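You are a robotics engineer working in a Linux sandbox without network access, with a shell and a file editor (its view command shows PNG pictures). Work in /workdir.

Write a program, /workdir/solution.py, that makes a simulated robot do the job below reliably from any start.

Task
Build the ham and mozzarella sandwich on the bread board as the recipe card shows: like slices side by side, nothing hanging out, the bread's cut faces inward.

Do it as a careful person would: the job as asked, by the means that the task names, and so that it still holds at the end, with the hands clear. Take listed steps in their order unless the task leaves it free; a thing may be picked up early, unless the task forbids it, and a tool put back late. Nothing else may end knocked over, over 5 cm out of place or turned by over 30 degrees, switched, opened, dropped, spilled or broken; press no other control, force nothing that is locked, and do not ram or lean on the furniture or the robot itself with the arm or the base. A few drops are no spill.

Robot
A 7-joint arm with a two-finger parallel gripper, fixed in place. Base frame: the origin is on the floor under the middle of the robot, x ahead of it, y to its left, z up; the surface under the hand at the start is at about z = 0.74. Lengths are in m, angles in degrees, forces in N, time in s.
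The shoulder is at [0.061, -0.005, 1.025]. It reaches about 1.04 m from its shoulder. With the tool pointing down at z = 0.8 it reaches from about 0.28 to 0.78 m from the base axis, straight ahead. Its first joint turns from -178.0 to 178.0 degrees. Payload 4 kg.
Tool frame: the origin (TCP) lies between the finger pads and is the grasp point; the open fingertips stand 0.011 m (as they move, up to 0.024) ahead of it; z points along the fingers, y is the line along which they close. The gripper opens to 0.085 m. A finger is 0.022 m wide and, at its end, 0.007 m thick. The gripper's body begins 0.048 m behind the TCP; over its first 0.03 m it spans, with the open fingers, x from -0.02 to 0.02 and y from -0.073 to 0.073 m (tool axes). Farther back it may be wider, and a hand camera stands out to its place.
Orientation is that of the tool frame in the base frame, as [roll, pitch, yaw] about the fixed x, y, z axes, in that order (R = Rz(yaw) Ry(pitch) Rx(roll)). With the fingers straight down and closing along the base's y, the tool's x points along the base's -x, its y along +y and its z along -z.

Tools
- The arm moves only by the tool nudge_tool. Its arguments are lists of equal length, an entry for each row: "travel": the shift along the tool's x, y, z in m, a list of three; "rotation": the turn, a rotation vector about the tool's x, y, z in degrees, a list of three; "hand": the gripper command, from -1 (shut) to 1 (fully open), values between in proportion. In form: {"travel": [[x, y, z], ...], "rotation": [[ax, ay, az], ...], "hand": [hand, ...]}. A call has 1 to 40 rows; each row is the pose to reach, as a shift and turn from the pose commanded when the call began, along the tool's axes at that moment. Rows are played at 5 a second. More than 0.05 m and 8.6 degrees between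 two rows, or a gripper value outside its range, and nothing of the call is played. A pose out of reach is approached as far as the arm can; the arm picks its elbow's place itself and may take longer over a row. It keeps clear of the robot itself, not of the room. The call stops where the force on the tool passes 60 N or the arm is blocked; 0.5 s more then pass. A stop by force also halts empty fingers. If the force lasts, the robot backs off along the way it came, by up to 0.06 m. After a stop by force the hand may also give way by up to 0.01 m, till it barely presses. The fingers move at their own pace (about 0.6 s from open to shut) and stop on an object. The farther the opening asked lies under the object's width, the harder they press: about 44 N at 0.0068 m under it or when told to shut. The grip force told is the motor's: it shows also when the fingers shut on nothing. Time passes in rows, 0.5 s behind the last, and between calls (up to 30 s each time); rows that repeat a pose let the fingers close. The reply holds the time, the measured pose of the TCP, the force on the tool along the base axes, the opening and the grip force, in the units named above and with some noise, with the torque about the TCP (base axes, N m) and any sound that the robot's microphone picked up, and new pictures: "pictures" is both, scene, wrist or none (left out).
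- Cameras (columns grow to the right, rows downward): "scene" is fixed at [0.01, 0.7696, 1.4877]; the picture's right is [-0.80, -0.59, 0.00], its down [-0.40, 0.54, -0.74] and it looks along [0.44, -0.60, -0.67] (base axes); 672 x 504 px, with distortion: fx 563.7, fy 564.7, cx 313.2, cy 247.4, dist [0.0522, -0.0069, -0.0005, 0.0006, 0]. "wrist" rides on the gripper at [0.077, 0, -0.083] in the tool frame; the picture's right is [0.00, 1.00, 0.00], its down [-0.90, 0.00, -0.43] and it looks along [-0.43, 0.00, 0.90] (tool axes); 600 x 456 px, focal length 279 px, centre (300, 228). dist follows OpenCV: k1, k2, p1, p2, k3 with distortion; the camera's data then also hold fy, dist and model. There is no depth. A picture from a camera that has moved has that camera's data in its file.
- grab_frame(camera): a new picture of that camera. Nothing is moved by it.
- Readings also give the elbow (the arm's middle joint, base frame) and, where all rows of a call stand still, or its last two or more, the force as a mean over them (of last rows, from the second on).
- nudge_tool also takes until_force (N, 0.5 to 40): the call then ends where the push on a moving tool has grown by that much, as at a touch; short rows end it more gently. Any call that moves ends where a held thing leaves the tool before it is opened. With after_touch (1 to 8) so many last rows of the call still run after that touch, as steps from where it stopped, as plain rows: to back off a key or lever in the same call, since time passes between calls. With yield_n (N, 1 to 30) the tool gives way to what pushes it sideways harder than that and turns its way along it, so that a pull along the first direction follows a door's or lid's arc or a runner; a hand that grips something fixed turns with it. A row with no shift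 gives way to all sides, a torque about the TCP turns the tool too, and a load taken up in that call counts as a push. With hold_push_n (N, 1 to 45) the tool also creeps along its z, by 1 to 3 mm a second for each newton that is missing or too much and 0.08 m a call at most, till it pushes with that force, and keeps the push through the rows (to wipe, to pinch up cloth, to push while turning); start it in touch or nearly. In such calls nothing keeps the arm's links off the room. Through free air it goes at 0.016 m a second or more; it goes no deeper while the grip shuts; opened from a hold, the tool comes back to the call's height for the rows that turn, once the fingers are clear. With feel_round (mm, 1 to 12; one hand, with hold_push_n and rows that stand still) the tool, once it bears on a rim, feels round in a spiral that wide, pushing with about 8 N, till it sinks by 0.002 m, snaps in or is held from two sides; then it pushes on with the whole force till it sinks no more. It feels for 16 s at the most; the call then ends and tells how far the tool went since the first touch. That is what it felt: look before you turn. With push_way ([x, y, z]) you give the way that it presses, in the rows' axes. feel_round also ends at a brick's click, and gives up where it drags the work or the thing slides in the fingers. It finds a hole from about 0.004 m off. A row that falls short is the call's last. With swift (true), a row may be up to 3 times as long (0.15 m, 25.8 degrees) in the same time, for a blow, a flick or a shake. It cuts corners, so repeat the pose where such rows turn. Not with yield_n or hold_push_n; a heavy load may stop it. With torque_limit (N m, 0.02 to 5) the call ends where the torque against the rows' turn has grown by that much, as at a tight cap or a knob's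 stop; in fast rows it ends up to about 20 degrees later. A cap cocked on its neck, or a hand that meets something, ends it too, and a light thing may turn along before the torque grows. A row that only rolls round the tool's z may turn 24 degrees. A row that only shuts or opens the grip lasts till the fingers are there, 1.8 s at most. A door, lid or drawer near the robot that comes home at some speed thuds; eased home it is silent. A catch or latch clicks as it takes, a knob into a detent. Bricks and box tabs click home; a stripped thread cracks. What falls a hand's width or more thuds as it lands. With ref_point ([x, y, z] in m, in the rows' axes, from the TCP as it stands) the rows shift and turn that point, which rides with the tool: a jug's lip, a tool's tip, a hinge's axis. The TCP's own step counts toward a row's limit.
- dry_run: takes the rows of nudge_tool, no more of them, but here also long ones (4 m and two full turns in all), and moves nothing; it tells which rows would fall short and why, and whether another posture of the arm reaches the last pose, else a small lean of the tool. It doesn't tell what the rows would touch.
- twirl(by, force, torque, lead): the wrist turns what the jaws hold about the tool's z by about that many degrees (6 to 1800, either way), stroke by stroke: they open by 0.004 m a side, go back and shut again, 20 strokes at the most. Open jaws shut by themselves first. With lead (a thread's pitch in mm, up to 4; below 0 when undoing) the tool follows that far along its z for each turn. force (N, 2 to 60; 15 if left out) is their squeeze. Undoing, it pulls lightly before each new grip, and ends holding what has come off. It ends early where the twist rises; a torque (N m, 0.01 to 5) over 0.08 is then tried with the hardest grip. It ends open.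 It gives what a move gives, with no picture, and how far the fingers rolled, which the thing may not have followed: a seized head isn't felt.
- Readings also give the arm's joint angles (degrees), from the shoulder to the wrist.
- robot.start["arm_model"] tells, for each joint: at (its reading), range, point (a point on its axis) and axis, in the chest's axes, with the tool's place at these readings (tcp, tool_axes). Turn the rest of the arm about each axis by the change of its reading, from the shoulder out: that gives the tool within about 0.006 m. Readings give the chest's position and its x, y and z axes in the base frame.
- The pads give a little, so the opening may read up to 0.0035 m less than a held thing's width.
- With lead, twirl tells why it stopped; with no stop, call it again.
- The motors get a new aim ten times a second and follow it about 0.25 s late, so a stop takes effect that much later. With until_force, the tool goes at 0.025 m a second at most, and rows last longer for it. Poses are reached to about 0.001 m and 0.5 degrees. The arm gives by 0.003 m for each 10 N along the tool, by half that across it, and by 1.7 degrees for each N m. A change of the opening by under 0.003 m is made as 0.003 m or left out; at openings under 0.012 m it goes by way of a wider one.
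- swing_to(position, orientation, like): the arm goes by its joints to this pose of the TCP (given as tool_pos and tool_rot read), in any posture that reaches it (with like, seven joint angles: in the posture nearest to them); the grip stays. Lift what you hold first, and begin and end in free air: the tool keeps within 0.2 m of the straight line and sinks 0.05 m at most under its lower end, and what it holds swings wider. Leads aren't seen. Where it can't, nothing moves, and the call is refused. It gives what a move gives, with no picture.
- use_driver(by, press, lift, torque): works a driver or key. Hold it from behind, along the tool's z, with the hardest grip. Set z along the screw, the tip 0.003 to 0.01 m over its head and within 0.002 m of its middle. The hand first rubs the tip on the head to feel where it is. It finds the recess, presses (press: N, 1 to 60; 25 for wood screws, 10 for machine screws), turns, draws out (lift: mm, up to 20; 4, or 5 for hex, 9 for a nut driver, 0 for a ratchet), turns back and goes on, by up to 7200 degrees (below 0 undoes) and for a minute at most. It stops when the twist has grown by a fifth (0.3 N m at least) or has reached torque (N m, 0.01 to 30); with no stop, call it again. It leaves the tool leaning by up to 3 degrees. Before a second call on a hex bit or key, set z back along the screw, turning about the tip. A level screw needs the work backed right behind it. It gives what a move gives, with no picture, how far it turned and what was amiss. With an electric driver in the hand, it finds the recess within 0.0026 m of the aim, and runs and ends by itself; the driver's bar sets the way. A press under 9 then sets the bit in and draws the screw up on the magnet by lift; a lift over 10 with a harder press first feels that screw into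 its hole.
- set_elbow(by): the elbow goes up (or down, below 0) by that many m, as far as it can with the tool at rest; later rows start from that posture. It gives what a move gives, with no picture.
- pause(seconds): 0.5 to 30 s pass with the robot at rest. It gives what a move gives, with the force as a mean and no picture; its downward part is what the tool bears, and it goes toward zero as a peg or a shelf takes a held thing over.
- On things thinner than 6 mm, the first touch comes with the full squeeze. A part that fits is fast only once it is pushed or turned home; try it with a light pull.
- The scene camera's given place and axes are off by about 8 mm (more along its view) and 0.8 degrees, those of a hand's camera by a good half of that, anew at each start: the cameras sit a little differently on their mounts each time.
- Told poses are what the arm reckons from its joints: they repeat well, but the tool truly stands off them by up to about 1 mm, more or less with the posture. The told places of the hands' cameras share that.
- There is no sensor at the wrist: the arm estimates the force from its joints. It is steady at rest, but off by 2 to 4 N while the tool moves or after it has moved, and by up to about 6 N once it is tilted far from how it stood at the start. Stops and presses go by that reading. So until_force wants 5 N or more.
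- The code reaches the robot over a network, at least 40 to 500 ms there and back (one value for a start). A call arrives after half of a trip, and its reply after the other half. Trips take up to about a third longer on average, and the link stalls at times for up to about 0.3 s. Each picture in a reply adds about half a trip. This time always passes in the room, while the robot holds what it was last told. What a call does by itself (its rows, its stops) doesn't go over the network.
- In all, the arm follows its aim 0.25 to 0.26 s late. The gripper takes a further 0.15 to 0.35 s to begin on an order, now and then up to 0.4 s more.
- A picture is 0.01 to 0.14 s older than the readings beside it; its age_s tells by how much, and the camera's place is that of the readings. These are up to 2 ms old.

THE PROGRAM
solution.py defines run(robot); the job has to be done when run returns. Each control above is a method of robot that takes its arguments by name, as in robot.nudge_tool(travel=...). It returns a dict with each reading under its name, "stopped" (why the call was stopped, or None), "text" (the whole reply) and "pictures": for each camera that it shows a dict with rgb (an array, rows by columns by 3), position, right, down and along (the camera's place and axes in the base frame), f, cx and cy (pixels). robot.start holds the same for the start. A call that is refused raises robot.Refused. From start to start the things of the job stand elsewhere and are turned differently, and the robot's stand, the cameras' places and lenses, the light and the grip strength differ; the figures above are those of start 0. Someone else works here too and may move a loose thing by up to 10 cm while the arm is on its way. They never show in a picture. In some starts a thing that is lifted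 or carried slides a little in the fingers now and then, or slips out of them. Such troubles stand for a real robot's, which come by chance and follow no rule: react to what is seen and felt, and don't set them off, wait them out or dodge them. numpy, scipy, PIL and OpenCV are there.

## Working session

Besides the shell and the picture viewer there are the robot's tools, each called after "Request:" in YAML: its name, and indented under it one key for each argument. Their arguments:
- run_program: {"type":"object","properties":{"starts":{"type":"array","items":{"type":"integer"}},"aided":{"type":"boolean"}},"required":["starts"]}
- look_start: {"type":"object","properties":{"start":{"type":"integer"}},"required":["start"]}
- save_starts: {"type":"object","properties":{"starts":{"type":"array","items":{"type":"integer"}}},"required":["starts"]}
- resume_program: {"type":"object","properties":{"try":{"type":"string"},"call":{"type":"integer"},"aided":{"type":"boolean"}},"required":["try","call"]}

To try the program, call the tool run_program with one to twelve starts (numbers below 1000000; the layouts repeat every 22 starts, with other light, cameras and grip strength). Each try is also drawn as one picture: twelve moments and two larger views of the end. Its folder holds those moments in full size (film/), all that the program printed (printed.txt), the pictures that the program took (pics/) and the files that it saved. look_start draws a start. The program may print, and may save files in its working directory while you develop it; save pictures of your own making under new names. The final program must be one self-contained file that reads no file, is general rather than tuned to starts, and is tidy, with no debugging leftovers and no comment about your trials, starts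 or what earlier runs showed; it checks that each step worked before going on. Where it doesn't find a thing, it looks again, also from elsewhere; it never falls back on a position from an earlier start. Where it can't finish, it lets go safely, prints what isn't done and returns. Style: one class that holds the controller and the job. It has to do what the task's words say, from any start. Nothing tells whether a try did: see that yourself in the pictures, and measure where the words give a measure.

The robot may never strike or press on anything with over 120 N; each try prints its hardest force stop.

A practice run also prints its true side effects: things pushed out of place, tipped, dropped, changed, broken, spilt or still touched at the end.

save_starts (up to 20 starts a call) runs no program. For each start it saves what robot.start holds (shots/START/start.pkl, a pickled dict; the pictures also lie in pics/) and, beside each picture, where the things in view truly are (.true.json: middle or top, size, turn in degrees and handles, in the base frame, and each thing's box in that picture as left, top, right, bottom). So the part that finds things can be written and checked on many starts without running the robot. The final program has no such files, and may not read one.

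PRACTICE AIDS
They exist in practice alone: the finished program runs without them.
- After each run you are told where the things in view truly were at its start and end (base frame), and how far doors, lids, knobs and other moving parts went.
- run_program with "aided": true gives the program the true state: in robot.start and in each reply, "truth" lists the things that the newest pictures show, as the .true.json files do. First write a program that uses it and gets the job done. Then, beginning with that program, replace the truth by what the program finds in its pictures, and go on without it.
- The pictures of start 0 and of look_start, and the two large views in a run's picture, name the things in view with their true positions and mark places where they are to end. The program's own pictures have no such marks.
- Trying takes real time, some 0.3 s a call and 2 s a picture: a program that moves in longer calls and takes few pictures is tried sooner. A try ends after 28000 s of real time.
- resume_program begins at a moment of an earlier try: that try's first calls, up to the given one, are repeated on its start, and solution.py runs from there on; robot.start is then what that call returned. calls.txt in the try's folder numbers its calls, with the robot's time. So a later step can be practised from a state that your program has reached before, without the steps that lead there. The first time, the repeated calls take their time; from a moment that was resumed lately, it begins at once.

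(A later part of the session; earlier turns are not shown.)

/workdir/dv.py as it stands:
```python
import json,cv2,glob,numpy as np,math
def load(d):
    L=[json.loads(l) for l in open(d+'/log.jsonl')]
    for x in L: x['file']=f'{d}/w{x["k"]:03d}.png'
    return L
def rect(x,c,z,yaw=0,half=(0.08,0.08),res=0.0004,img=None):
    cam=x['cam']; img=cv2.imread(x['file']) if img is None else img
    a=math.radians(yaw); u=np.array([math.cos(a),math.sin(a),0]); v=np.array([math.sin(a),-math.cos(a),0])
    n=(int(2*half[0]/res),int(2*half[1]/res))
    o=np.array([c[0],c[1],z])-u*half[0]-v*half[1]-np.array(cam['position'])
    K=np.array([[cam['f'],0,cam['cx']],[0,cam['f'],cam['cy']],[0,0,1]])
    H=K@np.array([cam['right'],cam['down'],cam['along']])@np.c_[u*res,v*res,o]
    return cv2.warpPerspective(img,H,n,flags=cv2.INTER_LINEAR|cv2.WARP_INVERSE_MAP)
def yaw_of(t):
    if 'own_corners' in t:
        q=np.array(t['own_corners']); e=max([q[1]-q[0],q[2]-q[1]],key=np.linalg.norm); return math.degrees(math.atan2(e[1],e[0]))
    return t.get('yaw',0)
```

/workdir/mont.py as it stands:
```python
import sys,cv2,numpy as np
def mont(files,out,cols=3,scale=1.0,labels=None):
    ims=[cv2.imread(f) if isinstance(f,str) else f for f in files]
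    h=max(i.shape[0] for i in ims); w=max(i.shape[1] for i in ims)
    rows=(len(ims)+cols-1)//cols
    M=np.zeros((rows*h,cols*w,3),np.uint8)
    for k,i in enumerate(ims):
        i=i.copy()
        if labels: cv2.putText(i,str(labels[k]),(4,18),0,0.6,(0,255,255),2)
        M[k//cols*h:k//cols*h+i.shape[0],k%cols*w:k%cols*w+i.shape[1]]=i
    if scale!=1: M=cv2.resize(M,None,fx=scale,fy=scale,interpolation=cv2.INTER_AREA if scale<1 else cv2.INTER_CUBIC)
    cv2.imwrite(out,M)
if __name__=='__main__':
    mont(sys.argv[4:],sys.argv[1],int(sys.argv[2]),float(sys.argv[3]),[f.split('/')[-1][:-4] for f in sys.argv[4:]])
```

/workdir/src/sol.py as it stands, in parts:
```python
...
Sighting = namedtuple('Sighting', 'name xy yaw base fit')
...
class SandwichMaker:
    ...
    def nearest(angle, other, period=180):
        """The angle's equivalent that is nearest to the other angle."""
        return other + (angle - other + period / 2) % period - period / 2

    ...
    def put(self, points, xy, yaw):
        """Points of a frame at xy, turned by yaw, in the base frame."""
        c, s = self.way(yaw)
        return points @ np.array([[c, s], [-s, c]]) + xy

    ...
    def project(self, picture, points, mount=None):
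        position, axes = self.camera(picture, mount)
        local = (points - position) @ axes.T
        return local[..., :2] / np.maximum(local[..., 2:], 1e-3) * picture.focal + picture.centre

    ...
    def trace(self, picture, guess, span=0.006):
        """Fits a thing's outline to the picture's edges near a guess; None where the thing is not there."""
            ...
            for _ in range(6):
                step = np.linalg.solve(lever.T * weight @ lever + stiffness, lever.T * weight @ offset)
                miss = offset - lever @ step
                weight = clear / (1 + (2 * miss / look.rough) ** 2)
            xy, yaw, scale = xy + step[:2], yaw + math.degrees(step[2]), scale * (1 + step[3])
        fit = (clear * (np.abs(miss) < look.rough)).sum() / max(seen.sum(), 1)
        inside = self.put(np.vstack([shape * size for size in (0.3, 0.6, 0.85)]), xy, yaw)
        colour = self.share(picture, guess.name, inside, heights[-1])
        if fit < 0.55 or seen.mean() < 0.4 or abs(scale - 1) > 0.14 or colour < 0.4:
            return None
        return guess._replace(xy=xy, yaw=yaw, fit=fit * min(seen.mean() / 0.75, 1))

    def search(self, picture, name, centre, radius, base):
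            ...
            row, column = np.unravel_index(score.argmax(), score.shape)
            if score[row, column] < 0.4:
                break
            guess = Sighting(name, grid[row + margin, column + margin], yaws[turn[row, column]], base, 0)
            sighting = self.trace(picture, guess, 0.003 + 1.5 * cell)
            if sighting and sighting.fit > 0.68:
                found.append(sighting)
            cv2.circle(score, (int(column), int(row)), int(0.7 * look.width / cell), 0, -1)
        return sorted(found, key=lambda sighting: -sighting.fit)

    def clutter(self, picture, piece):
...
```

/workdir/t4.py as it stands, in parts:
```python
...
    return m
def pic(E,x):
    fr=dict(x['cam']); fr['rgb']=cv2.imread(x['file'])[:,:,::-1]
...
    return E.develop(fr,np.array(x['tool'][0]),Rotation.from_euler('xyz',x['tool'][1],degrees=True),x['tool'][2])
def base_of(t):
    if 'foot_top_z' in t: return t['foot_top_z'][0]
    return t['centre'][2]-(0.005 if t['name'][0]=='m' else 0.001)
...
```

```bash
                spots.pop(0)
        raise RuntimeError(f'no {name} is to be found')

    def calibrate(self):
        """Learns how the hand camera sits on its mount, from views of the small slices from all sides."""
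        marks = [(name, xy) for name in (TOMATO, MOZZARELLA, HAM, ROCKET) for xy in self.spots[name][:2]]
        middle, base = np.median([xy for _, xy in marks], 0), self.table + PLATTER_FLOOR
        seen = []
        for view in ((0.28, 90, 25), (0.18, 100), (0.18, 10), (0.18, -80), (0.12, -20)):
            picture = self.view(middle, *view)
            for index, (name, xy) in enumerate(marks):
                for piece in self.search(picture, name, xy, 0.02, base)[:1]:
                    z = base + np.mean(LOOKS[name].slices, 0)[0]
                    seen.append((picture, index, z, self.project(picture, np.r_[piece.xy, z])))

        def misses(values):
            places = values[6:].reshape(-1, 2)
            return np.concatenate([self.project(picture, np.r_[places[index], z], values[:6]) - pixel
                                   for picture, index, z, pixel in seen] + [values[:6] / 0.025])

        start = np.r_[self.mount, np.ravel([xy for _, xy in marks])]
        result = least_squares(misses, start, loss='soft_l1', f_scale=0.4, x_scale=0.001)
        if len(seen) < 12 or np.median(np.abs(result.fun)) > 1:
            return False
        self.mount = result.x[:6]
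        return True

    def find_board(self):
        """Finds the board; until the roll lies on it, plans the roll along its middle, within reach."""
        self.board, _ = self.locate(BOARD)
        if not self.laid:
            ends = self.put(np.array([[0.06, 0], [-0.06, 0]]), self.board.xy, self.board.yaw)
            excess = np.clip(np.linalg.norm(ends - SHOULDER[:2], axis=1).max() - 0.7, 0, 0.045)
            xy = self.board.xy - excess * self.way(self.azimuth(self.board.xy))
            self.roll = self.board._replace(name=BOTTOM, xy=xy)

    def prepare(self):
        """Looks over the table, feels its height on the board and calibrates the camera."""
        home = self.attitude(90, 0).as_euler('xyz', degrees=True).tolist()
        self.reply = self.robot.swing_to(position=[0.52, 0, 1.04], orientation=home, like=[0, 25, 0, 85, 0, 70, 90])
        for turn in (90, 0, -90):
            missing = [name for name in LOOKS if not self.spots[name]]
            if missing:
                self.survey(missing, turn)
        missing = [name for name in LOOKS if not self.spots[name]]
        if missing:
            raise RuntimeError(f'no {" and no ".join(missing)} is to be found')
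        self.find_board()
        grip = Grip(self.roll.xy, self.azimuth(self.roll.xy), 0, 0)
        self.move(grip, self.table + BOARD_HEIGHT + 0.03)
        self.table = self.touch(grip, self.table + BOARD_HEIGHT) - BOARD_HEIGHT
        self.rise(0.08, 0.04)
        if not self.calibrate():
            for name in (TOMATO, MOZZARELLA, HAM, ROCKET):
                self.spots[name].clear()
            self.survey([TOMATO, MOZZARELLA, HAM, ROCKET])
            if not self.calibrate():
                raise RuntimeError('the hand camera cannot be calibrated')
        self.find_board()

    # Handling the pieces

    def seat(self):
        """Where the next piece of the recipe is to lie; the second of two like slices goes beside the first."""
        name, offset = RECIPE[len(self.laid)]
        if self.laid and self.laid[-1].name == name and self.local(self.laid[-1].xy, self.roll)[0] > 0:
            offset = -offset
        return Sighting(name, self.roll.xy + offset * self.way(self.roll.yaw), self.roll.yaw, self.level(), 1)

    def near_stack(self, xy):
        return np.linalg.norm(xy - self.roll.xy) < 0.17

    def headroom(self, xy):
        """The height at which a piece or the fingertips pass over everything near that place."""
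        return max(self.table + 0.037, self.level() + 0.018 if self.near_stack(xy) else 0)

    def laying_grip(self, grip, seat):
        """The grip as it is when its piece lies on the seat; the ham's pinched edge goes to the roll's middle."""
        if seat.name != HAM:
            return grip._replace(xy=seat.xy, heading=self.nearest(seat.yaw, self.azimuth(seat.xy)))
        inward = self.bearing(self.roll.xy - seat.xy)
        return grip._replace(xy=seat.xy + HAM_PINCH * self.way(inward),
                             heading=self.nearest(inward + 90 * grip.side, self.azimuth(seat.xy), 360))

    def grips(self, piece):
        """The grips on a piece that the wrist can turn to, both here and at its seat."""
        look, azimuth = LOOKS[piece.name], self.azimuth(piece.xy)
        if piece.name == HAM:
            options = [Grip(piece.xy + side * HAM_PINCH * self.way(heading - 90), heading, 0, side)
                       for heading in (piece.yaw + 90, piece.yaw - 90) for side in (1, -1)]
        elif look.length > look.width or self.on_stack(piece.xy):
            yaw = piece.yaw if look.length > look.width else self.roll.yaw
            options = [Grip(piece.xy, yaw + turn, 0, 0) for turn in (0, 180)]
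        else:
            options = [Grip(piece.xy, azimuth + turn, 0, 0) for turn in range(-90, 90, 15)]
        return [grip for grip in options
                if all(abs(self.nearest(pose.heading - self.azimuth(pose.xy), 0, 360)) < WRIST_TURN
                       for pose in (grip, self.laying_grip(grip, self.seat())))]

    def footprints(self, grip, handling):
        """Points on the floor that the two fingers sweep as they close."""
        across = np.linspace(handling.narrow / 2, handling.wide / 2 + 0.009, 12)
        points = np.dstack(np.meshgrid(np.linspace(-FINGER - 0.003, FINGER + 0.002, 14), np.r_[across, -across]))
        return self.put(points, grip.xy, grip.heading)

    def choose_grip(self, piece, picture):
        """The grip with the most room for the fingers and the least tilt; None if the piece lies too far out."""
        handling, clutter = HANDLING[piece.name], self.clutter(picture, piece)

        def cost(grip):
            tried = sum(np.linalg.norm(grip.xy - other.xy) < 0.005
                        and abs(self.nearest(grip.heading - other.heading, 0)) < 20 for other in self.failed)
            return (self.sample(picture, clutter, self.footprints(grip, handling), piece.base).mean() + 0.1 * tried
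                    + grip.tilt / 300 + abs(self.nearest(grip.heading - self.azimuth(grip.xy), 0, 360)) / 3000)

        reached = [self.stance(grip, piece.base + handling.tips, handling.tilt) for grip in self.grips(piece)]
        return min(filter(None, reached), key=cost, default=None)

    def lower_around(self, piece, grip):
        """Sets the open fingers down at a piece; returns the grip and the height of what the piece lies on, or
        None if the piece has moved or something is in the way."""
        handling = HANDLING[piece.name]
        hover = max(self.headroom(grip.xy), piece.base + handling.height + 0.008)
        self.opening = handling.wide
        self.move(grip, hover, within=0.001)
        again = self.trace(self.snap(), piece)
        if not again or np.linalg.norm(again.xy - piece.xy) > 0.004:
            return None
        grip = grip._replace(xy=grip.xy + again.xy - piece.xy)
        if piece.name == BOTTOM or self.on_stack(piece.xy):
            floor = piece.base + max(self.descend(grip, piece.base + handling.tips + 0.002) - 0.001, 0)
        else:
            floor = self.touch(grip, piece.base)
        if floor > piece.base + 0.002 + handling.height / 3:
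            self.failed.append(grip)
            self.move(grip, hover, step=0.015)
            return None
        return grip, floor

    def close_on(self, piece, grip, floor):
        """Takes hold of the piece between the fingers; tells whether they feel it."""
        handling = HANDLING[piece.name]
        if piece.name == HAM:
            self.rise(-0.0025)
            self.hand(0)
        elif piece.name == ROCKET:
            rotation = self.attitude(grip.heading, grip.tilt)
            self.play([(self.over(grip, floor - 0.0003, opening), rotation, opening)
                       for opening in np.repeat([handling.wide, 0.036, 0.029, handling.narrow], [1, 2, 2, 3])])
        else:
            narrow = handling.narrow - 0.001 * min(sum(np.linalg.norm(piece.xy - other.xy) < 0.01
                                                       for other in self.failed), 2)
            growth = (self.tip(narrow) - self.tip(handling.wide)) * math.cos(math.radians(grip.tilt))
            self.move(grip, floor + handling.tips + growth, within=0.0007)
            self.hand(narrow)
        return self.feels(piece.name)

    def feels(self, name):
        if name == HAM:
            return self.reply['gripper_width'] > 0.002
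        return name == ROCKET or self.reply['grasp_force'] > 0.5

    def in_hand(self, picture, name, grip, z):
        """How far ahead of the fingertips, which are at height z, the held piece's middle is; None if it is not
        held as it should be."""
        handling = HANDLING[name]
        tcp, rotation = self.pose()
        tips = (tcp + rotation.apply([0, 0, self.tip(self.opening)]))[:2]
        if name == HAM:
            return 0 if self.feels(name) else None
        if name == ROCKET:
            strip = np.dstack(np.meshgrid(np.linspace(-0.015, 0.015, 15), np.linspace(-0.006, 0.006, 7)))
            return 0 if self.share(picture, name, self.put(strip, tips, grip.heading), z + 0.008) > 0.5 else None
        guess = Sighting(name, tips, grip.heading, z - handling.tips, 0)
        for ahead in (0, 0.008, -0.008, 0.016, -0.016):
            piece = self.trace(picture, guess._replace(xy=tips + ahead * self.way(grip.heading)))
            if piece:
                return self.local(piece.xy, guess)[0]
        return None

    def set_down(self, name, grip, floor):
        """Lays the held piece on a surface so that the grip is at its place, lets go and lifts the hand."""
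        handling = HANDLING[name]
        if name == HAM:
            self.drape(grip, floor)
        else:
            self.move(grip, max(self.headroom(grip.xy), floor + 0.018) + handling.tips, step=0.03, within=0.0007)
            self.move(grip, floor + handling.tips + (0.002 if name == ROCKET else 0.0008), step=0.005, within=0.002)
            self.hand(handling.wide)
        self.holding = None
        self.rise(0.04)

    def drape(self, grip, floor):
        """Lowers the hanging ham while moving toward its pinched edge, so that it unrolls flat."""
        way, rotation = grip.side * self.way(grip.heading - 90), self.attitude(grip.heading, grip.tilt)
        end = grip.xy - 0.0075 * way

        def row(along, height, opening=0.0):
            return self.over(grip._replace(xy=end + along * way), floor + height, opening), rotation, opening

        self.move(grip._replace(xy=end - 0.042 * way), floor + HAM_FLAP + 0.005, step=0.03, within=0.0007)
        self.play([row(-0.042 * left, 0.008 + 0.046 * left) for left in np.linspace(1, 0, 11)])
        self.play([row(0, 0.0045)])
        self.play([row(opening / 3, 0.0045, opening) for opening in np.repeat([0.014, 0.028], 3)])
        self.hand(0.028)

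    def stack_stands(self, picture):
        """Whether the last piece laid, or else the board, is still where it was."""
        if not self.laid:
            shape, outward = self.outline(LOOKS[BOTTOM])
            around = self.put(np.vstack([shape * 0.5, shape + outward * 0.015]), self.roll.xy, self.roll.yaw)
            return self.share(picture, BOARD, around, self.level()) > 0.7
        piece = self.trace(picture, self.laid[-1])
        return bool(piece) and np.linalg.norm(piece.xy - self.laid[-1].xy) < 0.005

    def carry(self, piece, grip, floor):
        """Carries the held piece to beside its seat, checks hand and stack from there, and lays it."""
        name, seat = piece.name, self.seat()
        goal = self.laying_grip(grip, seat)
        lift = HAM_FLAP if name == HAM else HANDLING[name].tips
        self.holding, self.lost_at = (name, grip, floor), None
        watched = self.laid[-1].xy if name == HAM else self.roll.xy
        beside = min((goal._replace(xy=self.put(np.array([-0.03, side]), watched, goal.heading)) for side in (0.08, -0.08)),
                     key=lambda stop: np.linalg.norm(stop.xy - SHOULDER[:2]) + 0.2 * np.linalg.norm(stop.xy - grip.xy))
        low, high = self.headroom(grip.xy) + lift, self.headroom(seat.xy) + lift
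        self.move(grip, low, step=0.015)
        if self.in_hand(self.snap(), name, grip, low) is None:
            self.failed.append(grip)
            self.give_back()
            return
        if not self.near_stack(grip.xy):
            gate = goal._replace(xy=self.roll.xy + 0.17 * self.way(self.bearing(grip.xy - self.roll.xy)))
            self.move(gate, low, step=0.03)
            self.move(gate, high, step=0.015)
        self.move(beside, high, step=0.03, within=0.001)
        picture = self.snap()
        ahead = self.in_hand(picture, name, beside, high)
        if ahead is None:
            if self.lost_at is not None:
                self.spots[name].insert(0, self.lost_at)
            self.give_back()
        elif not self.stack_stands(picture):
            self.give_back()
            self.review()
        else:
            self.set_down(name, goal._replace(xy=goal.xy - ahead * self.way(goal.heading)), seat.base)
            self.spots[name][0] = seat.xy
            self.layings[len(self.laid)] += 1

    def give_back(self):
        """Sets what is still held down where it was taken from; opens the hand if it is empty."""
        name, grip, floor = self.holding
        lift = HAM_FLAP if name == HAM else HANDLING[name].tips
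        if self.feels(name):
            self.move(grip, max(self.headroom(self.pose()[0][:2]), self.headroom(grip.xy)) + lift, step=0.03)
            self.set_down(name, grip, floor)
        self.holding = None
        self.hand(OPEN)

    def slide_nearer(self, piece, picture):
        """Grips a firm piece that lies too far out with tilted fingers and slides it to free room nearer by."""
        look, handling, azimuth = LOOKS[piece.name], HANDLING[piece.name], self.azimuth(piece.xy)
        heading = self.nearest(piece.yaw, azimuth) if look.length > look.width else azimuth
        stances = (self.stance(Grip(piece.xy - shift * self.way(heading), heading, 0, 0), piece.base, int(30 + 600 * shift))
                   for shift in np.arange(0, look.length / 3, 0.01))
        grip = next(filter(None, stances), None)
        if not grip:
            raise RuntimeError(f'the {piece.name} lies out of reach')
        clutter, (shape, outward) = self.clutter(picture, piece), self.outline(look)
        middle = self.local(piece.xy, piece._replace(xy=grip.xy, yaw=heading))

        def cost(goal):
            xy = self.put(middle, goal.xy, goal.heading)
            border = self.put(shape + outward * 0.007, xy, goal.heading)
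            blocked = sum(self.sample(picture, clutter, points, piece.base).sum() * weight
                          for points, weight in ((border, 0.02), (self.footprints(goal, handling), 0.002)))
            later = Grip(xy, goal.heading, handling.tilt * 0.75, 0)
            excess = self.overreach(self.over(later, piece.base, 0), self.attitude(later.heading, later.tilt))
            return (blocked + 10 * max(excess + 0.006, 0) + np.linalg.norm(goal.xy - grip.xy)
                    + abs(goal.heading - heading) / 1000)

        goal = min((grip._replace(xy=grip.xy - distance * self.way(azimuth + veer),
                                  heading=heading + np.clip(azimuth - heading, -turn, turn))
                    for distance in np.arange(0.015, 0.1, 0.01) for veer in range(-60, 61, 15) for turn in (0, 10, 20)),
                   key=cost)
        lowered = self.lower_around(piece, grip)
        if lowered:
            if self.close_on(piece, *lowered):
                self.move(goal, lowered[1] + handling.tips + 0.001, step=0.008)
                self.spots[piece.name][0] = self.put(middle, goal.xy, goal.heading)
            self.hand(handling.wide)
            self.rise(0.04)

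    def push_nearer(self, piece):
        """Pushes a thin slice that lies too far out toward the robot, with tilted fingers behind its far edge."""
        look, azimuth = LOOKS[piece.name], self.azimuth(piece.xy)
        heading = self.nearest(piece.yaw, azimuth, 90)
        half = (look.length if abs(self.nearest(heading - piece.yaw, 0)) < 45 else look.width) / 2
        grip = Grip(piece.xy + (half + 0.005 + FINGER) * self.way(heading), heading, 0, 0)
        grip = self.stance(grip, piece.base + 0.035, 50)
        if not grip:
            raise RuntimeError(f'the {piece.name} lies out of reach')
        grip = grip._replace(tilt=max(grip.tilt, 16))
        distance = np.clip(np.linalg.norm(piece.xy - SHOULDER[:2]) - 0.69, 0.02, 0.09)
        self.opening = 0.024
        self.move(grip, self.headroom(grip.xy))
        floor = self.touch(grip, piece.base)
        self.move(grip._replace(xy=grip.xy - (distance + 0.006) * self.way(heading)), floor - 0.0002, step=0.008)
        self.move(grip._replace(xy=grip.xy - distance * self.way(heading)), self.headroom(grip.xy), step=0.015)
        self.spots[piece.name][0] = piece.xy - distance * self.way(heading)

    # The job

    def seated(self, piece):
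        """Whether a piece lies on its seat; a little more is allowed each time it has been laid anew."""
        handling, seat = HANDLING[piece.name], self.seat()
        slack = 1 + 0.4 * max(self.layings[len(self.laid)] - 1, 0)
        return (np.linalg.norm(piece.xy - seat.xy) < handling.off * slack
                and abs(self.nearest(piece.yaw - seat.yaw, 0)) <= handling.askew * slack)

    def accept(self, piece, picture):
        """Counts a piece as laid; its like, if it has been pushed off its own seat, is to be laid again."""
        self.spots[piece.name].pop(0)
        if self.laid and self.laid[-1].name == piece.name and piece.name != HAM and not self.stack_stands(picture):
            self.spots[piece.name].insert(0, self.laid.pop().xy)
        self.laid.append(piece)
        if piece.name == BOTTOM:
            self.roll = piece._replace(yaw=self.nearest(piece.yaw, self.roll.yaw))

    def review(self):
        """Finds board and stack again after they have been moved, and takes off the list what is no longer laid."""
        before = self.board
        self.find_board()
        turn = self.nearest(self.board.yaw - before.yaw, 0)
        while self.laid and not self.stack_stands(self.view(self.laid[-1].xy, 0.09)):
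            if before and np.linalg.norm(self.board.xy - before.xy) > 0.005:
                self.roll, *self.laid = (
                    piece._replace(xy=self.put(piece.xy - before.xy, self.board.xy, turn), yaw=piece.yaw + turn)
                    for piece in [self.roll] + self.laid)
                before = None
            else:
                piece = self.laid.pop()
                self.spots[piece.name].insert(0, piece.xy)

    def advance(self):
        """Looks for the recipe's next piece and brings it one step nearer to lying on its seat."""
        name = RECIPE[len(self.laid)][0]
        piece, picture = self.locate(name)
        if self.seated(piece):
            self.accept(piece, picture)
            return
        self.tries[len(self.laid)] += 1
        if self.tries[len(self.laid)] > TRIES:
            raise RuntimeError(f'the {name} will not come to lie on its seat')
        grip = self.choose_grip(piece, picture)
        if grip:
            lowered = self.lower_around(piece, grip)
            if lowered and self.close_on(piece, *lowered):
                self.carry(piece, *lowered)
            elif lowered:
                self.failed.append(grip)
                self.hand(HANDLING[name].wide)
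                self.rise(0.04)
        elif name in (HAM, ROCKET):
            self.push_nearer(piece)
        else:
            self.slide_nearer(piece, picture)

    def withdraw(self):
        """Lets go of what is held and lifts the hand clear."""
        try:
            if self.holding:
                self.give_back()
            self.hand(min(self.opening + 0.02, OPEN))
            self.rise(0.06)
            spot = SHOULDER[:2] + 0.45 * self.way(self.azimuth(self.pose()[0]))
            self.move(Grip(spot, self.azimuth(spot), 0, 0), self.table + 0.26)
        except (RuntimeError, self.robot.Refused) as trouble:
            print(f'The hand could not be withdrawn: {trouble}.')

    def run(self):
        try:
            self.prepare()
            while len(self.laid) < len(RECIPE):
                self.advance()
            print('The sandwich is built.')
        except (RuntimeError, self.robot.Refused) as trouble:
            print(f'Stopped: {trouble}. Not laid: {", ".join(name for name, _ in RECIPE[len(self.laid):])}.')
        self.withdraw()


def run(robot):
    SandwichMaker(robot).run()
E
cat > src/dev.py <<'E'


import json, sys, time
class Dev(SandwichMaker):
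    def __init__(s, robot):
        super().__init__(robot); s.k=0; s.f=open('log.jsonl','w'); s.g=open('dev.txt','w'); s.truth=[]
    def log(s,*a):
        print('%6.1f'%s.reply['time_s'],*a,file=s.g); s.g.flush()
    def stack(s):
        f=sys._getframe(2); o=[]
        while f and len(o)<3:
            if f.f_code.co_name not in o+['<genexpr>','wrap']: o.append(f.f_code.co_name)
            f=f.f_back
        return '<'.join(o)
    def snap(s):
        o=s.robot.grab_frame(camera='wrist'); c=o['pictures']['wrist']; s.truth=o.get('truth') or []
        cv2.imwrite(f'w{s.k:03d}.png',c['rgb'][:,:,::-1]); r=s.reply
        tag=s.stack()+' '+(RECIPE[len(s.laid)][0] if len(s.laid)<11 else 'end')
        s.f.write(json.dumps(dict(k=s.k,tag=tag,truth=s.truth,mount=s.mount.tolist(),cam={a:(b.tolist() if hasattr(b,'tolist') else b) for a,b in c.items() if a!='rgb'},tool=[r['tool_pos'],r['tool_rot'],r['gripper_width'],r['grasp_force']],t=r['time_s']))+'\n'); s.f.flush()
        s.log('  pic',s.k,tag); s.k+=1
        return s.develop(c,*s.pose(),r['gripper_width'])
    def tru(s,p):
        T=[t for t in s.truth if t['name']==p.name]
        if not T: return 'no truth'
        t=min(T,key=lambda t:np.linalg.norm(t['centre'][:2]-p.xy)); y=t.get('yaw',0)
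        if 'own_corners' in t:
            q=np.array(t['own_corners']); e=max([q[1]-q[0],q[2]-q[1]],key=np.linalg.norm); y=s.bearing(e)
        return 'true-%s yaw %.0f z %.3f %s'%(np.round(s.local(np.array(t['centre'][:2]),p)*1000,1),s.nearest(y-p.yaw,0) if p.name[0] not in 'tm' else 0,t['centre'][2],' '.join('%s %s'%(k,t[k]) for k in('tilt','lies_open') if k in t))
    def fmt(s,v):
        if isinstance(v,Picture): return 'pic'
        if isinstance(v,Sighting): return '<%s %s yaw %.0f base %.4f fit %.2f | %s>'%(v.name,np.round(v.xy,4),v.yaw,v.base,v.fit,s.tru(v))
        if isinstance(v,Grip): return '<G %s h %.0f t %.0f s %d>'%(np.round(v.xy,4),v.heading,v.tilt,v.side)
        if isinstance(v,(tuple,list)): return '('+', '.join(map(s.fmt,v))+')'
        if isinstance(v,float): return '%.4f'%v
        if isinstance(v,np.ndarray): return str(np.round(v,4))
        return str(v)
    def play(s,rows,**o):
        try: return super().play(rows,**o)
        finally:
            r=s.reply
            if r['stopped']: s.log('  STOP',s.stack(),r['stopped'][:70],r['tool_pos'],r['force'],r['gripper_width'],r['grasp_force'])
            for l in r['text'].split('\n'):
                if 'reach' in l or 'sound' in l or 'heard' in l or 'short' in l: s.log('  TEXT',s.stack(),l[:200])
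    def accept(s,p,pic):
        s.log('ACCEPT',s.fmt(p),'SEAT',s.tru(s.seat())); super().accept(p,pic)
    def calibrate(s):
        r=super().calibrate(); s.log('calibrate',r,np.round(s.mount[:3]*1000,1),np.round(np.degrees(s.mount[3:]),2),'table',s.table); return r
    def survey(s,w,turn=90):
        super().survey(w,turn); s.log('survey',turn,{n:s.fmt(s.spots[n]) for n in w})
    def in_hand(s,pic,name,grip,z):
        r=super().in_hand(pic,name,grip,z); tcp,R=s.pose()
        s.log('in_hand',s.fmt(r),'w',s.reply['gripper_width'],'g',s.reply['grasp_force'],'z %.4f'%z,s.tru(Sighting(name,(tcp+R.apply([0,0,s.tip(s.opening)]))[:2],grip.heading,z,0))); return r
def _wrap(n,args):
    def wrap(s,*a,**k):
        if args: s.log(n,'>',s.fmt(a))
        r=getattr(SandwichMaker,n)(s,*a,**k)
        if not args: s.log(n,s.fmt(r),'w',s.reply['gripper_width'],'g',s.reply['grasp_force'],'F',s.reply['force'][2])
        return r
    setattr(Dev,n,wrap)
for n in 'locate choose_grip lower_around close_on stack_stands touch'.split(): _wrap(n,0)
for n in 'give_back review slide_nearer push_nearer set_down'.split(): _wrap(n,1)
def run(robot):
    Dev(robot).run()
E
cat > mk.sh <<'E'
#!/bin/sh
cd /workdir; if [ "$1" = final ]; then cp src/sol.py solution.py; else cat src/sol.py src/dev.py > solution.py; fi; python3 -c "import solution"
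E
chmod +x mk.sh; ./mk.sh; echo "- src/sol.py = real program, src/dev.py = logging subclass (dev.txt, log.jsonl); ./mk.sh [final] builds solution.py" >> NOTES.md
cat > t4.py <<'E'
import sys,time; sys.path.insert(0,'src')
from sol import *
from dv import *
class R: start={}
def maker(mount=None):
    m=SandwichMaker(R)
    if mount is not None: m.mount=np.array(mount)
    return m
def pic(E,x):
    fr=dict(x['cam']); fr['rgb']=cv2.imread(x['file'])[:,:,::-1]
    if 'mount' in x: E.mount=np.array(x['mount'])
    return E.develop(fr,np.array(x['tool'][0]),Rotation.from_euler('xyz',x['tool'][1],degrees=True),x['tool'][2])
def base_of(t):
    if 'foot_top_z' in t: return t['foot_top_z'][0]
    return t['centre'][2]-(0.005 if t['name'][0]=='m' else 0.001)
if __name__=='__main__':
  for d in ['runs/013_start11','runs/013_start16']:
    L=load(d); E=maker()
    for x in L[1:4]:
        p=pic(E,x); t0=time.time(); o=[]
        for nm,lk in LOOKS.items():
            for s in E.scan(p,nm,np.array(x['tool'][0][:2]),0.36):
                T=[t for t in x['truth'] if t['name']==nm]; e=min([np.linalg.norm(s.xy-t['centre'][:2]) for t in T]+[9])
                o.append('%s %.2f %s'%(nm[:8],s.fit,'%.0f'%(e*1000) if e<0.02 else 'FALSE'+str(np.round(s.xy,2))))
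        print(x['k'],'t%.1f'%(time.time()-t0),' | '.join(o))
    E.mount=np.load(d+'/mount.npy')
    for x in L[7:]:
        tag,_,nm=x['tag'].partition(' ')
        if tag not in('find','placed','hover') or (tag=='hover' and nm[:3] in('ham','roc')): continue
        T=[t for t in x['truth'] if t['name']==nm]; t=min(T,key=lambda t:np.linalg.norm(np.array(t['centre'])-x['tool'][0])) if tag!='placed' else max(T,key=lambda t:t['centre'][2])
        p=pic(E,x); c=np.array(t['centre'][:2])
        F=E.search(p,nm,c,0.13,base_of(t))
        print(x['k'],x['tag'],['%.2f %.1f'%(s.fit,1000*min(np.linalg.norm(s.xy-t['centre'][:2]) for t in T)) for s in F])
E
python3 t4.py
```

```text
1 t1.7 bread bo 1.00 8 | tomato s 1.00 9 | tomato s 1.00 12 | mozzarel 1.00 8 | mozzarel 1.00 11 | ham slic 0.82 11
2 t1.7 roll bot 0.94 8 | courgett 1.00 8 | courgett 1.00 8 | courgett 1.00 8 | roll top 1.00 8
3 t1.6 tomato s 1.00 6 | tomato s 1.00 8 | mozzarel 1.00 6 | mozzarel 1.00 7 | ham slic 1.00 7 | ham slic 0.98 8 | rocket l 1.00 7 | rocket l 0.96 8 | rocket l 0.70 5
8 find roll bottom ['0.99 0.9', '0.99 0.9']
11 hover roll bottom ['0.77 4.3']
12 placed roll bottom ['1.00 1.1']
13 find courgette slice ['1.00 1.1']
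16 find courgette slice ['1.00 1.0']
19 find courgette slice ['1.00 1.5', '0.69 4.9']
22 hover courgette slice []
23 placed courgette slice []
24 find tomato slice ['1.00 1.1', '1.00 1.4']
27 hover tomato slice ['0.91 1.0']
28 placed tomato slice ['1.00 1.6']
29 find tomato slice ['1.00 1.2']
32 hover tomato slice ['0.89 1.1']
33 placed tomato slice ['1.00 1.0', '1.00 1.6']
34 find mozzarella slice ['1.00 0.2', '1.00 1.1']
37 hover mozzarella slice ['0.92 1.6']
38 placed mozzarella slice ['0.97 1.0']
39 find mozzarella slice ['1.00 0.6']
42 hover mozzarella slice ['0.89 0.3']
43 placed mozzarella slice ['1.00 1.5', '0.99 0.9']
44 find ham slice ['1.00 1.8', '1.00 1.8']
49 placed ham slice ['0.88 1.6']
50 find ham slice ['1.00 1.6']
55 placed ham slice ['0.95 1.5', '0.81 1.5']
56 find rocket leaf ['1.00 1.6', '1.00 1.3']
59 find rocket leaf ['1.00 1.6', '1.00 1.1']
63 placed rocket leaf ['1.00 1.3']
64 find rocket leaf ['1.00 1.7']
68 placed rocket leaf ['1.00 1.4', '1.00 1.8']
69 find roll top ['1.00 1.4']
72 find roll top ['1.00 0.5']
75 find roll top ['1.00 0.8']
78 hover roll top []
79 placed roll top []
1 t1.7 bread bo 0.98 3 | tomato s 1.00 9 | mozzarel 0.97 10 | ham slic 0.94 6
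2 t1.6 roll bot 0.92 4 | roll bot 0.87 6 | courgett 0.91 1 | courgett 0.91 1 | courgett 0.87 2 | roll top 1.00 2 | roll top 1.00 3
3 t1.6 tomato s 1.00 4 | tomato s 1.00 3 | mozzarel 1.00 1 | mozzarel 1.00 2 | ham slic 0.99 3 | ham slic 0.91 0 | rocket l 1.00 3 | rocket l 1.00 3 | rocket l 1.00 3 | rocket l 0.99 2 | rocket l 0.99 2 | rocket l 0.92 3
8 find roll bottom ['1.00 0.7']
11 find roll bottom ['1.00 0.6']
14 hover roll bottom []
15 placed roll bottom ['1.00 0.6', '0.88 0.8']
16 find courgette slice ['1.00 0.4', '1.00 0.4']
19 hover courgette slice ['1.00 1.1']
20 placed courgette slice ['1.00 0.4', '1.00 0.4']
21 find tomato slice ['1.00 0.4', '1.00 0.6']
24 find tomato slice ['1.00 0.7', '1.00 0.5']
27 hover tomato slice ['0.93 0.3']
28 placed tomato slice ['1.00 0.7']
29 find tomato slice ['1.00 0.6']
32 hover tomato slice ['0.91 0.8']
33 placed tomato slice ['1.00 0.2', '1.00 0.6']
34 find mozzarella slice ['1.00 1.9', '1.00 0.7']
37 hover mozzarella slice ['0.87 0.6']
38 placed mozzarella slice ['1.00 1.6']
39 find mozzarella slice ['1.00 0.4']
42 hover mozzarella slice ['0.96 3.6', '0.89 2.0']
43 placed mozzarella slice ['1.00 0.6', '1.00 1.5']
44 find ham slice ['1.00 1.2', '1.00 1.1']
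47 find ham slice ['1.00 0.7', '1.00 0.4']
52 placed ham slice ['0.99 0.6']
53 find ham slice ['1.00 0.3']
56 find ham slice ['1.00 0.1']
59 find ham slice ['1.00 0.9']
64 placed ham slice ['0.96 1.3']
65 find rocket leaf ['1.00 1.0', '1.00 1.2', '1.00 1.0']
68 find rocket leaf ['1.00 0.2', '1.00 0.7']
72 placed rocket leaf ['0.99 1.1']
73 find rocket leaf ['1.00 0.2']
76 find rocket leaf ['1.00 0.4', '1.00 0.4']
80 placed rocket leaf ['0.98 1.0', '0.98 0.8']
81 find roll top ['1.00 1.3']
84 hover roll top []
85 placed roll top []
```

```bash
cd /workdir && python3 - <<'E'
import re
s=open('src/sol.py').read()
s=s.replace("""        return sorted(found, key=lambda sighting: -sighting.fit)
""","""        found.sort(key=lambda sighting: -sighting.fit)
        return [sighting for rank, sighting in enumerate(found)
                if all(np.linalg.norm(sighting.xy - clearer.xy) > 0.6 * look.width for clearer in found[:rank])]
""")
open('src/sol.py','w').write(s)
E
python3 - <<'E'
from t4 import *
from mont import mont
ims=[]
for d,ks in [('runs/013_start11',(23,78,79)),('runs/013_start16',(14,84,85))]:
    L=load(d)
    for k in ks:
        x=L[k]; nm=x['tag'].partition(' ')[2]; print(k,[t for t in x['truth'] if t['name']==nm]); ims.append(x['file'])
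mont(ims,'my/a.png',3,0.7)
E
```

```text
23 [{'name': 'courgette slice', 'centre': [0.68, 0.576, 0.747], 'size': [0.13, 0.048, 0.007], 'yaw': -86.0, 'tilt': 0, 'foot_top_z': [0.744, 0.751]}]
78 [{'name': 'roll top', 'centre': [0.614, 0.393, 0.769], 'size': [0.144, 0.06, 0.025], 'yaw': -79.0, 'tilt': 6, 'foot_top_z': [0.748, 0.789]}]
79 [{'name': 'roll top', 'centre': [0.614, 0.393, 0.769], 'size': [0.144, 0.06, 0.025], 'yaw': -79.0, 'tilt': 6, 'foot_top_z': [0.748, 0.789]}]
14 [{'name': 'roll bottom', 'centre': [0.666, 0.143, 0.785], 'size': [0.144, 0.06, 0.018], 'yaw': 170.0, 'tilt': 0, 'foot_top_z': [0.776, 0.795]}]
84 [{'name': 'roll top', 'centre': [0.667, 0.143, 0.835], 'size': [0.144, 0.06, 0.025], 'yaw': 170.0, 'tilt': 0, 'foot_top_z': [0.822, 0.847]}]
85 [{'name': 'roll top', 'centre': [0.665, 0.143, 0.814], 'size': [0.144, 0.06, 0.025], 'yaw': 170.0, 'tilt': 2, 'foot_top_z': [0.799, 0.829]}]
```

View /workdir/my/a.png

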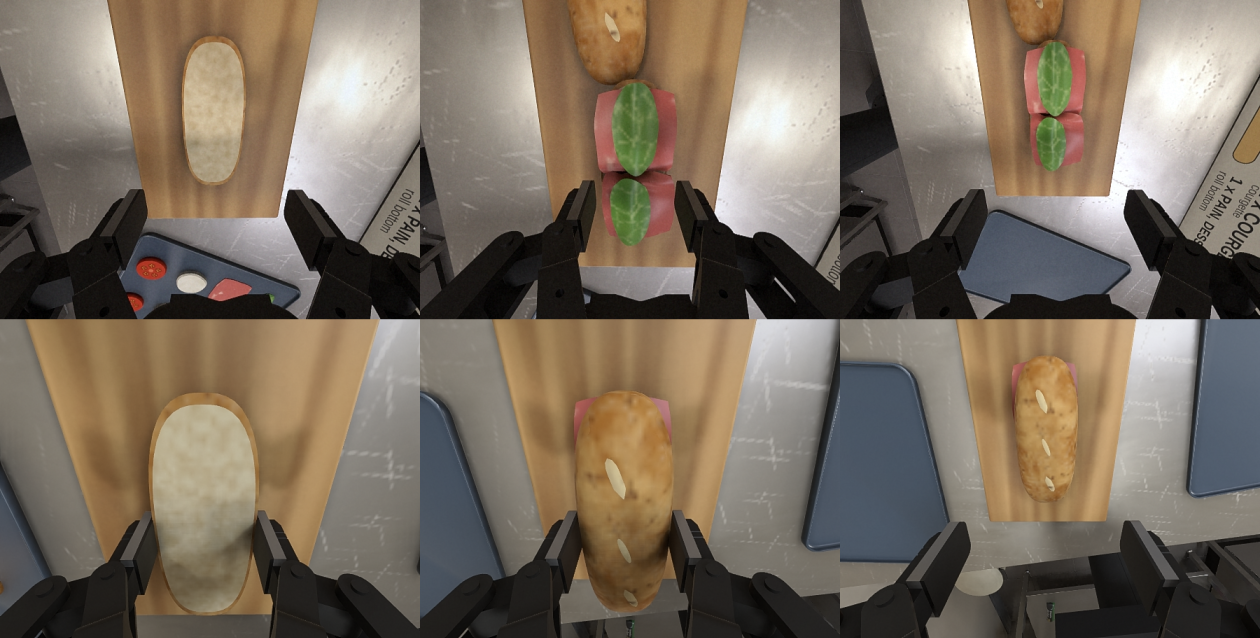

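```bash
cd /workdir && cat > t5.py <<'E'
from t4 import *
import sol,inspect,textwrap
src=textwrap.dedent(inspect.getsource(SandwichMaker.trace)).replace("    if fit < 0.55","    self.dbg=dict(fit=fit,seen=seen.mean(),scale=scale,colour=colour,xy=xy,yaw=yaw); self.pts=(np.c_[points+normals*offset[:,None],heights[rim]],strength,seen,miss)\n    if fit < 0.55")
ns={}; exec(src,sol.__dict__,ns); SandwichMaker.trace=ns['trace']
def show(E,p,x):
    im=cv2.resize(cv2.imread(x['file']),None,fx=2,fy=2,interpolation=cv2.INTER_CUBIC)
    for q,s,se,m in zip(E.project(p,E.pts[0]),*E.pts[1:]):
        cv2.circle(im,tuple(np.int32(q*2+0.5)),2,(255,0,0) if not se else (0,255,0) if s>0.06 else (0,255,255) if s>0.03 else (0,0,255),-1)
    return im
def tr(E,x,nm,t=None):
    p=pic(E,x); t=t or [t for t in x['truth'] if t['name']==nm][0]; c=np.array(t['centre'][:2])
    b=t['centre'][2]-t['size'][2]/2 if 'size' in t else base_of(t)
    r=E.trace(p,Sighting(nm,c+0.002,yaw_of(t)+1,b,0)); d=E.dbg
    print(x['k'],x['tag'],'OK' if r else 'NO',' '.join('%s %.2f'%(k,d[k]) for k in('fit','seen','scale','colour')),np.round(E.put(d['xy']-c,0,-yaw_of(t))*1000,1),'yaw %.1f'%E.nearest(d['yaw']-yaw_of(t),0))
    return show(E,p,x)
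if __name__=='__main__':
  from mont import mont
  ims=[]
  for d,ks in [('runs/013_start11',(11,79)),('runs/013_start16',(14,84,85,82))]:
    L=load(d); E=maker(np.load(d+'/mount.npy')); pic(E,L[1])
    for k in ks: ims.append(tr(E,L[k],L[k]['tag'].partition(' ')[2])[:,300:900])
  mont(ims,'my/a.png',3,0.75)
E
python3 t5.py
```

```text
11 hover roll bottom OK fit 0.87 seen 0.62 scale 0.92 colour 0.97 [-4.4 -1.3] yaw 0.6
79 placed roll top NO fit 0.91 seen 0.31 scale 0.98 colour 1.00 [ 0.9 -1.7] yaw 0.2
14 hover roll bottom OK fit 0.60 seen 0.74 scale 0.98 colour 0.93 [1.  0.2] yaw -0.6
84 hover roll top NO fit 0.51 seen 0.69 scale 1.00 colour 0.85 [ 2.7 -0.8] yaw 2.4
85 placed roll top OK fit 0.93 seen 1.00 scale 0.97 colour 0.99 [-1.7  0.2] yaw -0.4
82 grip roll top NO fit 0.50 seen 0.69 scale 0.97 colour 0.79 [ 4.8 -0.4] yaw -0.3
```

View /workdir/my/a.png

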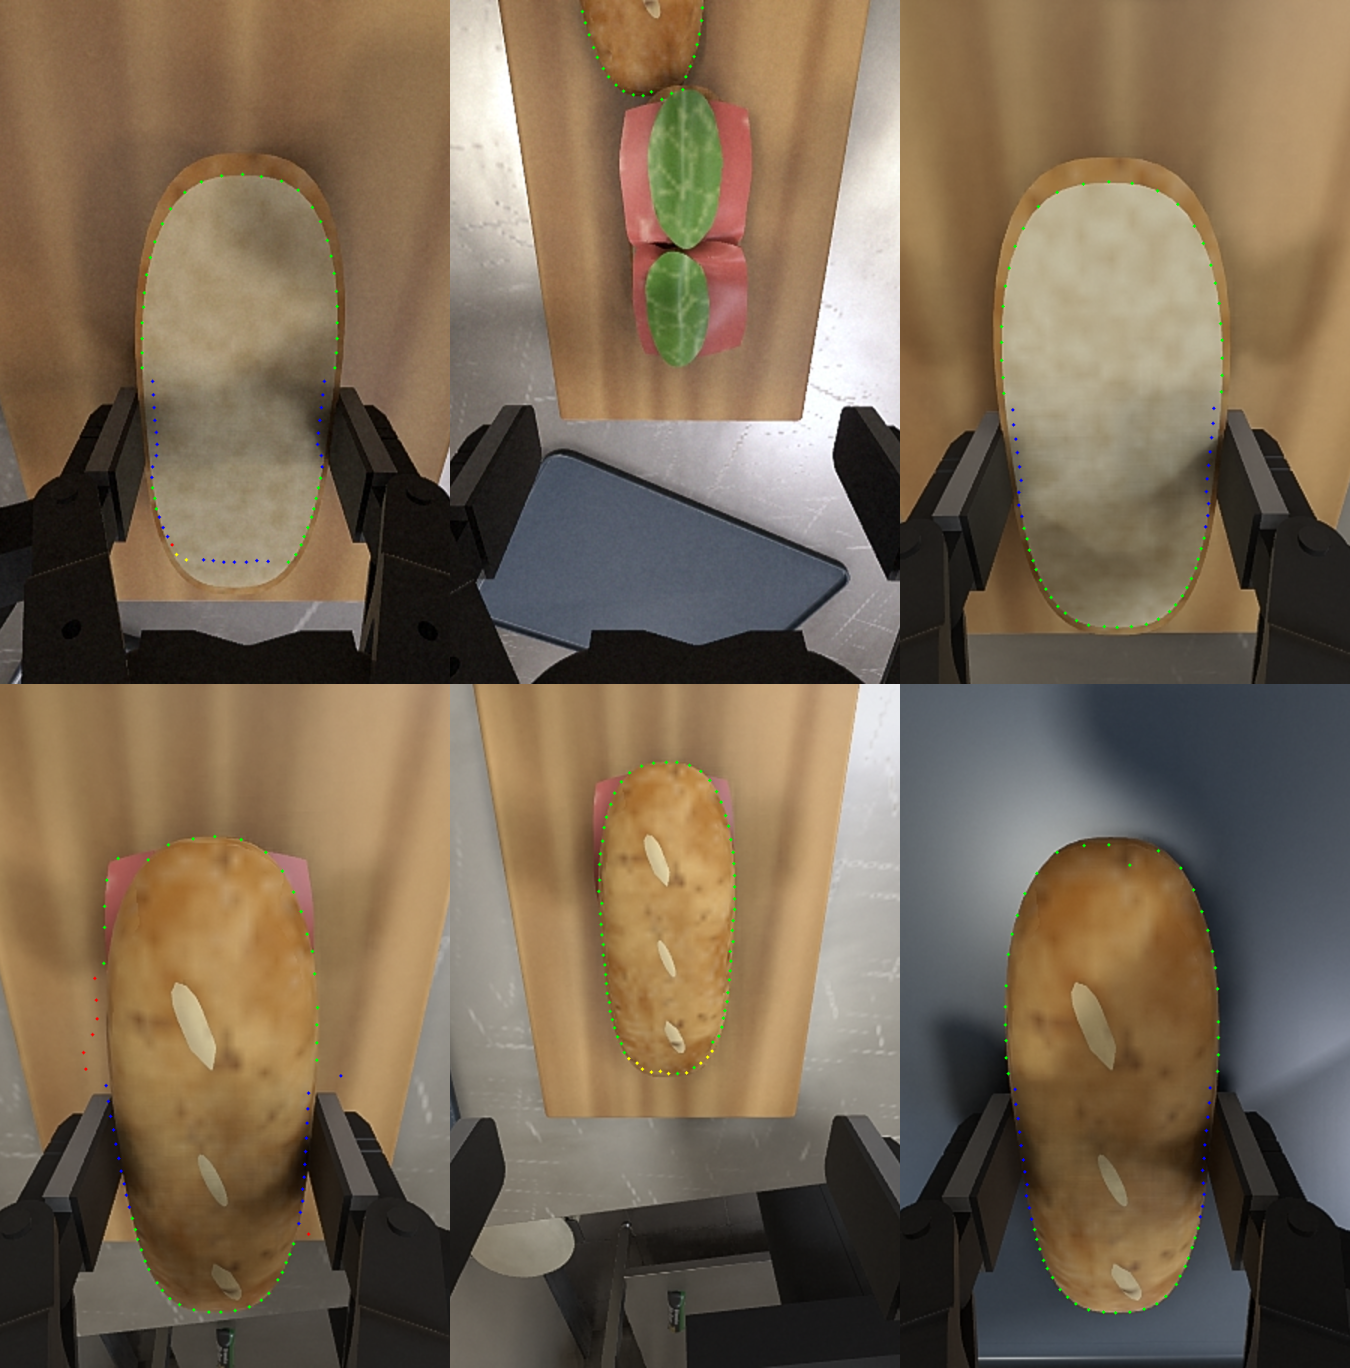

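```bash
cd /workdir && cat > t6.py <<'E'
from t4 import *
from mont import mont
ims=[]
for d,k in [('runs/013_start16',85),('runs/013_start16',86),('runs/013_start11',79),('runs/013_start11',80)]:
    L=load(d); E=maker(np.load(d+'/mount.npy')); pic(E,L[1]); x=L[k]; p=pic(E,x)
    soft=cv2.GaussianBlur(p.rgb,(0,0),0.7)
    sl=np.hypot(cv2.Sobel(soft,-1,1,0),cv2.Sobel(soft,-1,0,1)).max(2)/8/(p.hsv[...,2]+0.15)
    ims+=[cv2.imread(x['file'])]+[cv2.cvtColor(np.uint8(np.clip(a,0,1)*255),cv2.COLOR_GRAY2BGR) for a in ((p.hsv[...,1]-0.3)/0.5,p.edges,(sl-0.008)/0.02)]
mont(ims,'my/a.png',4,0.6)
E
python3 t6.py
```

```text
(no output)
```

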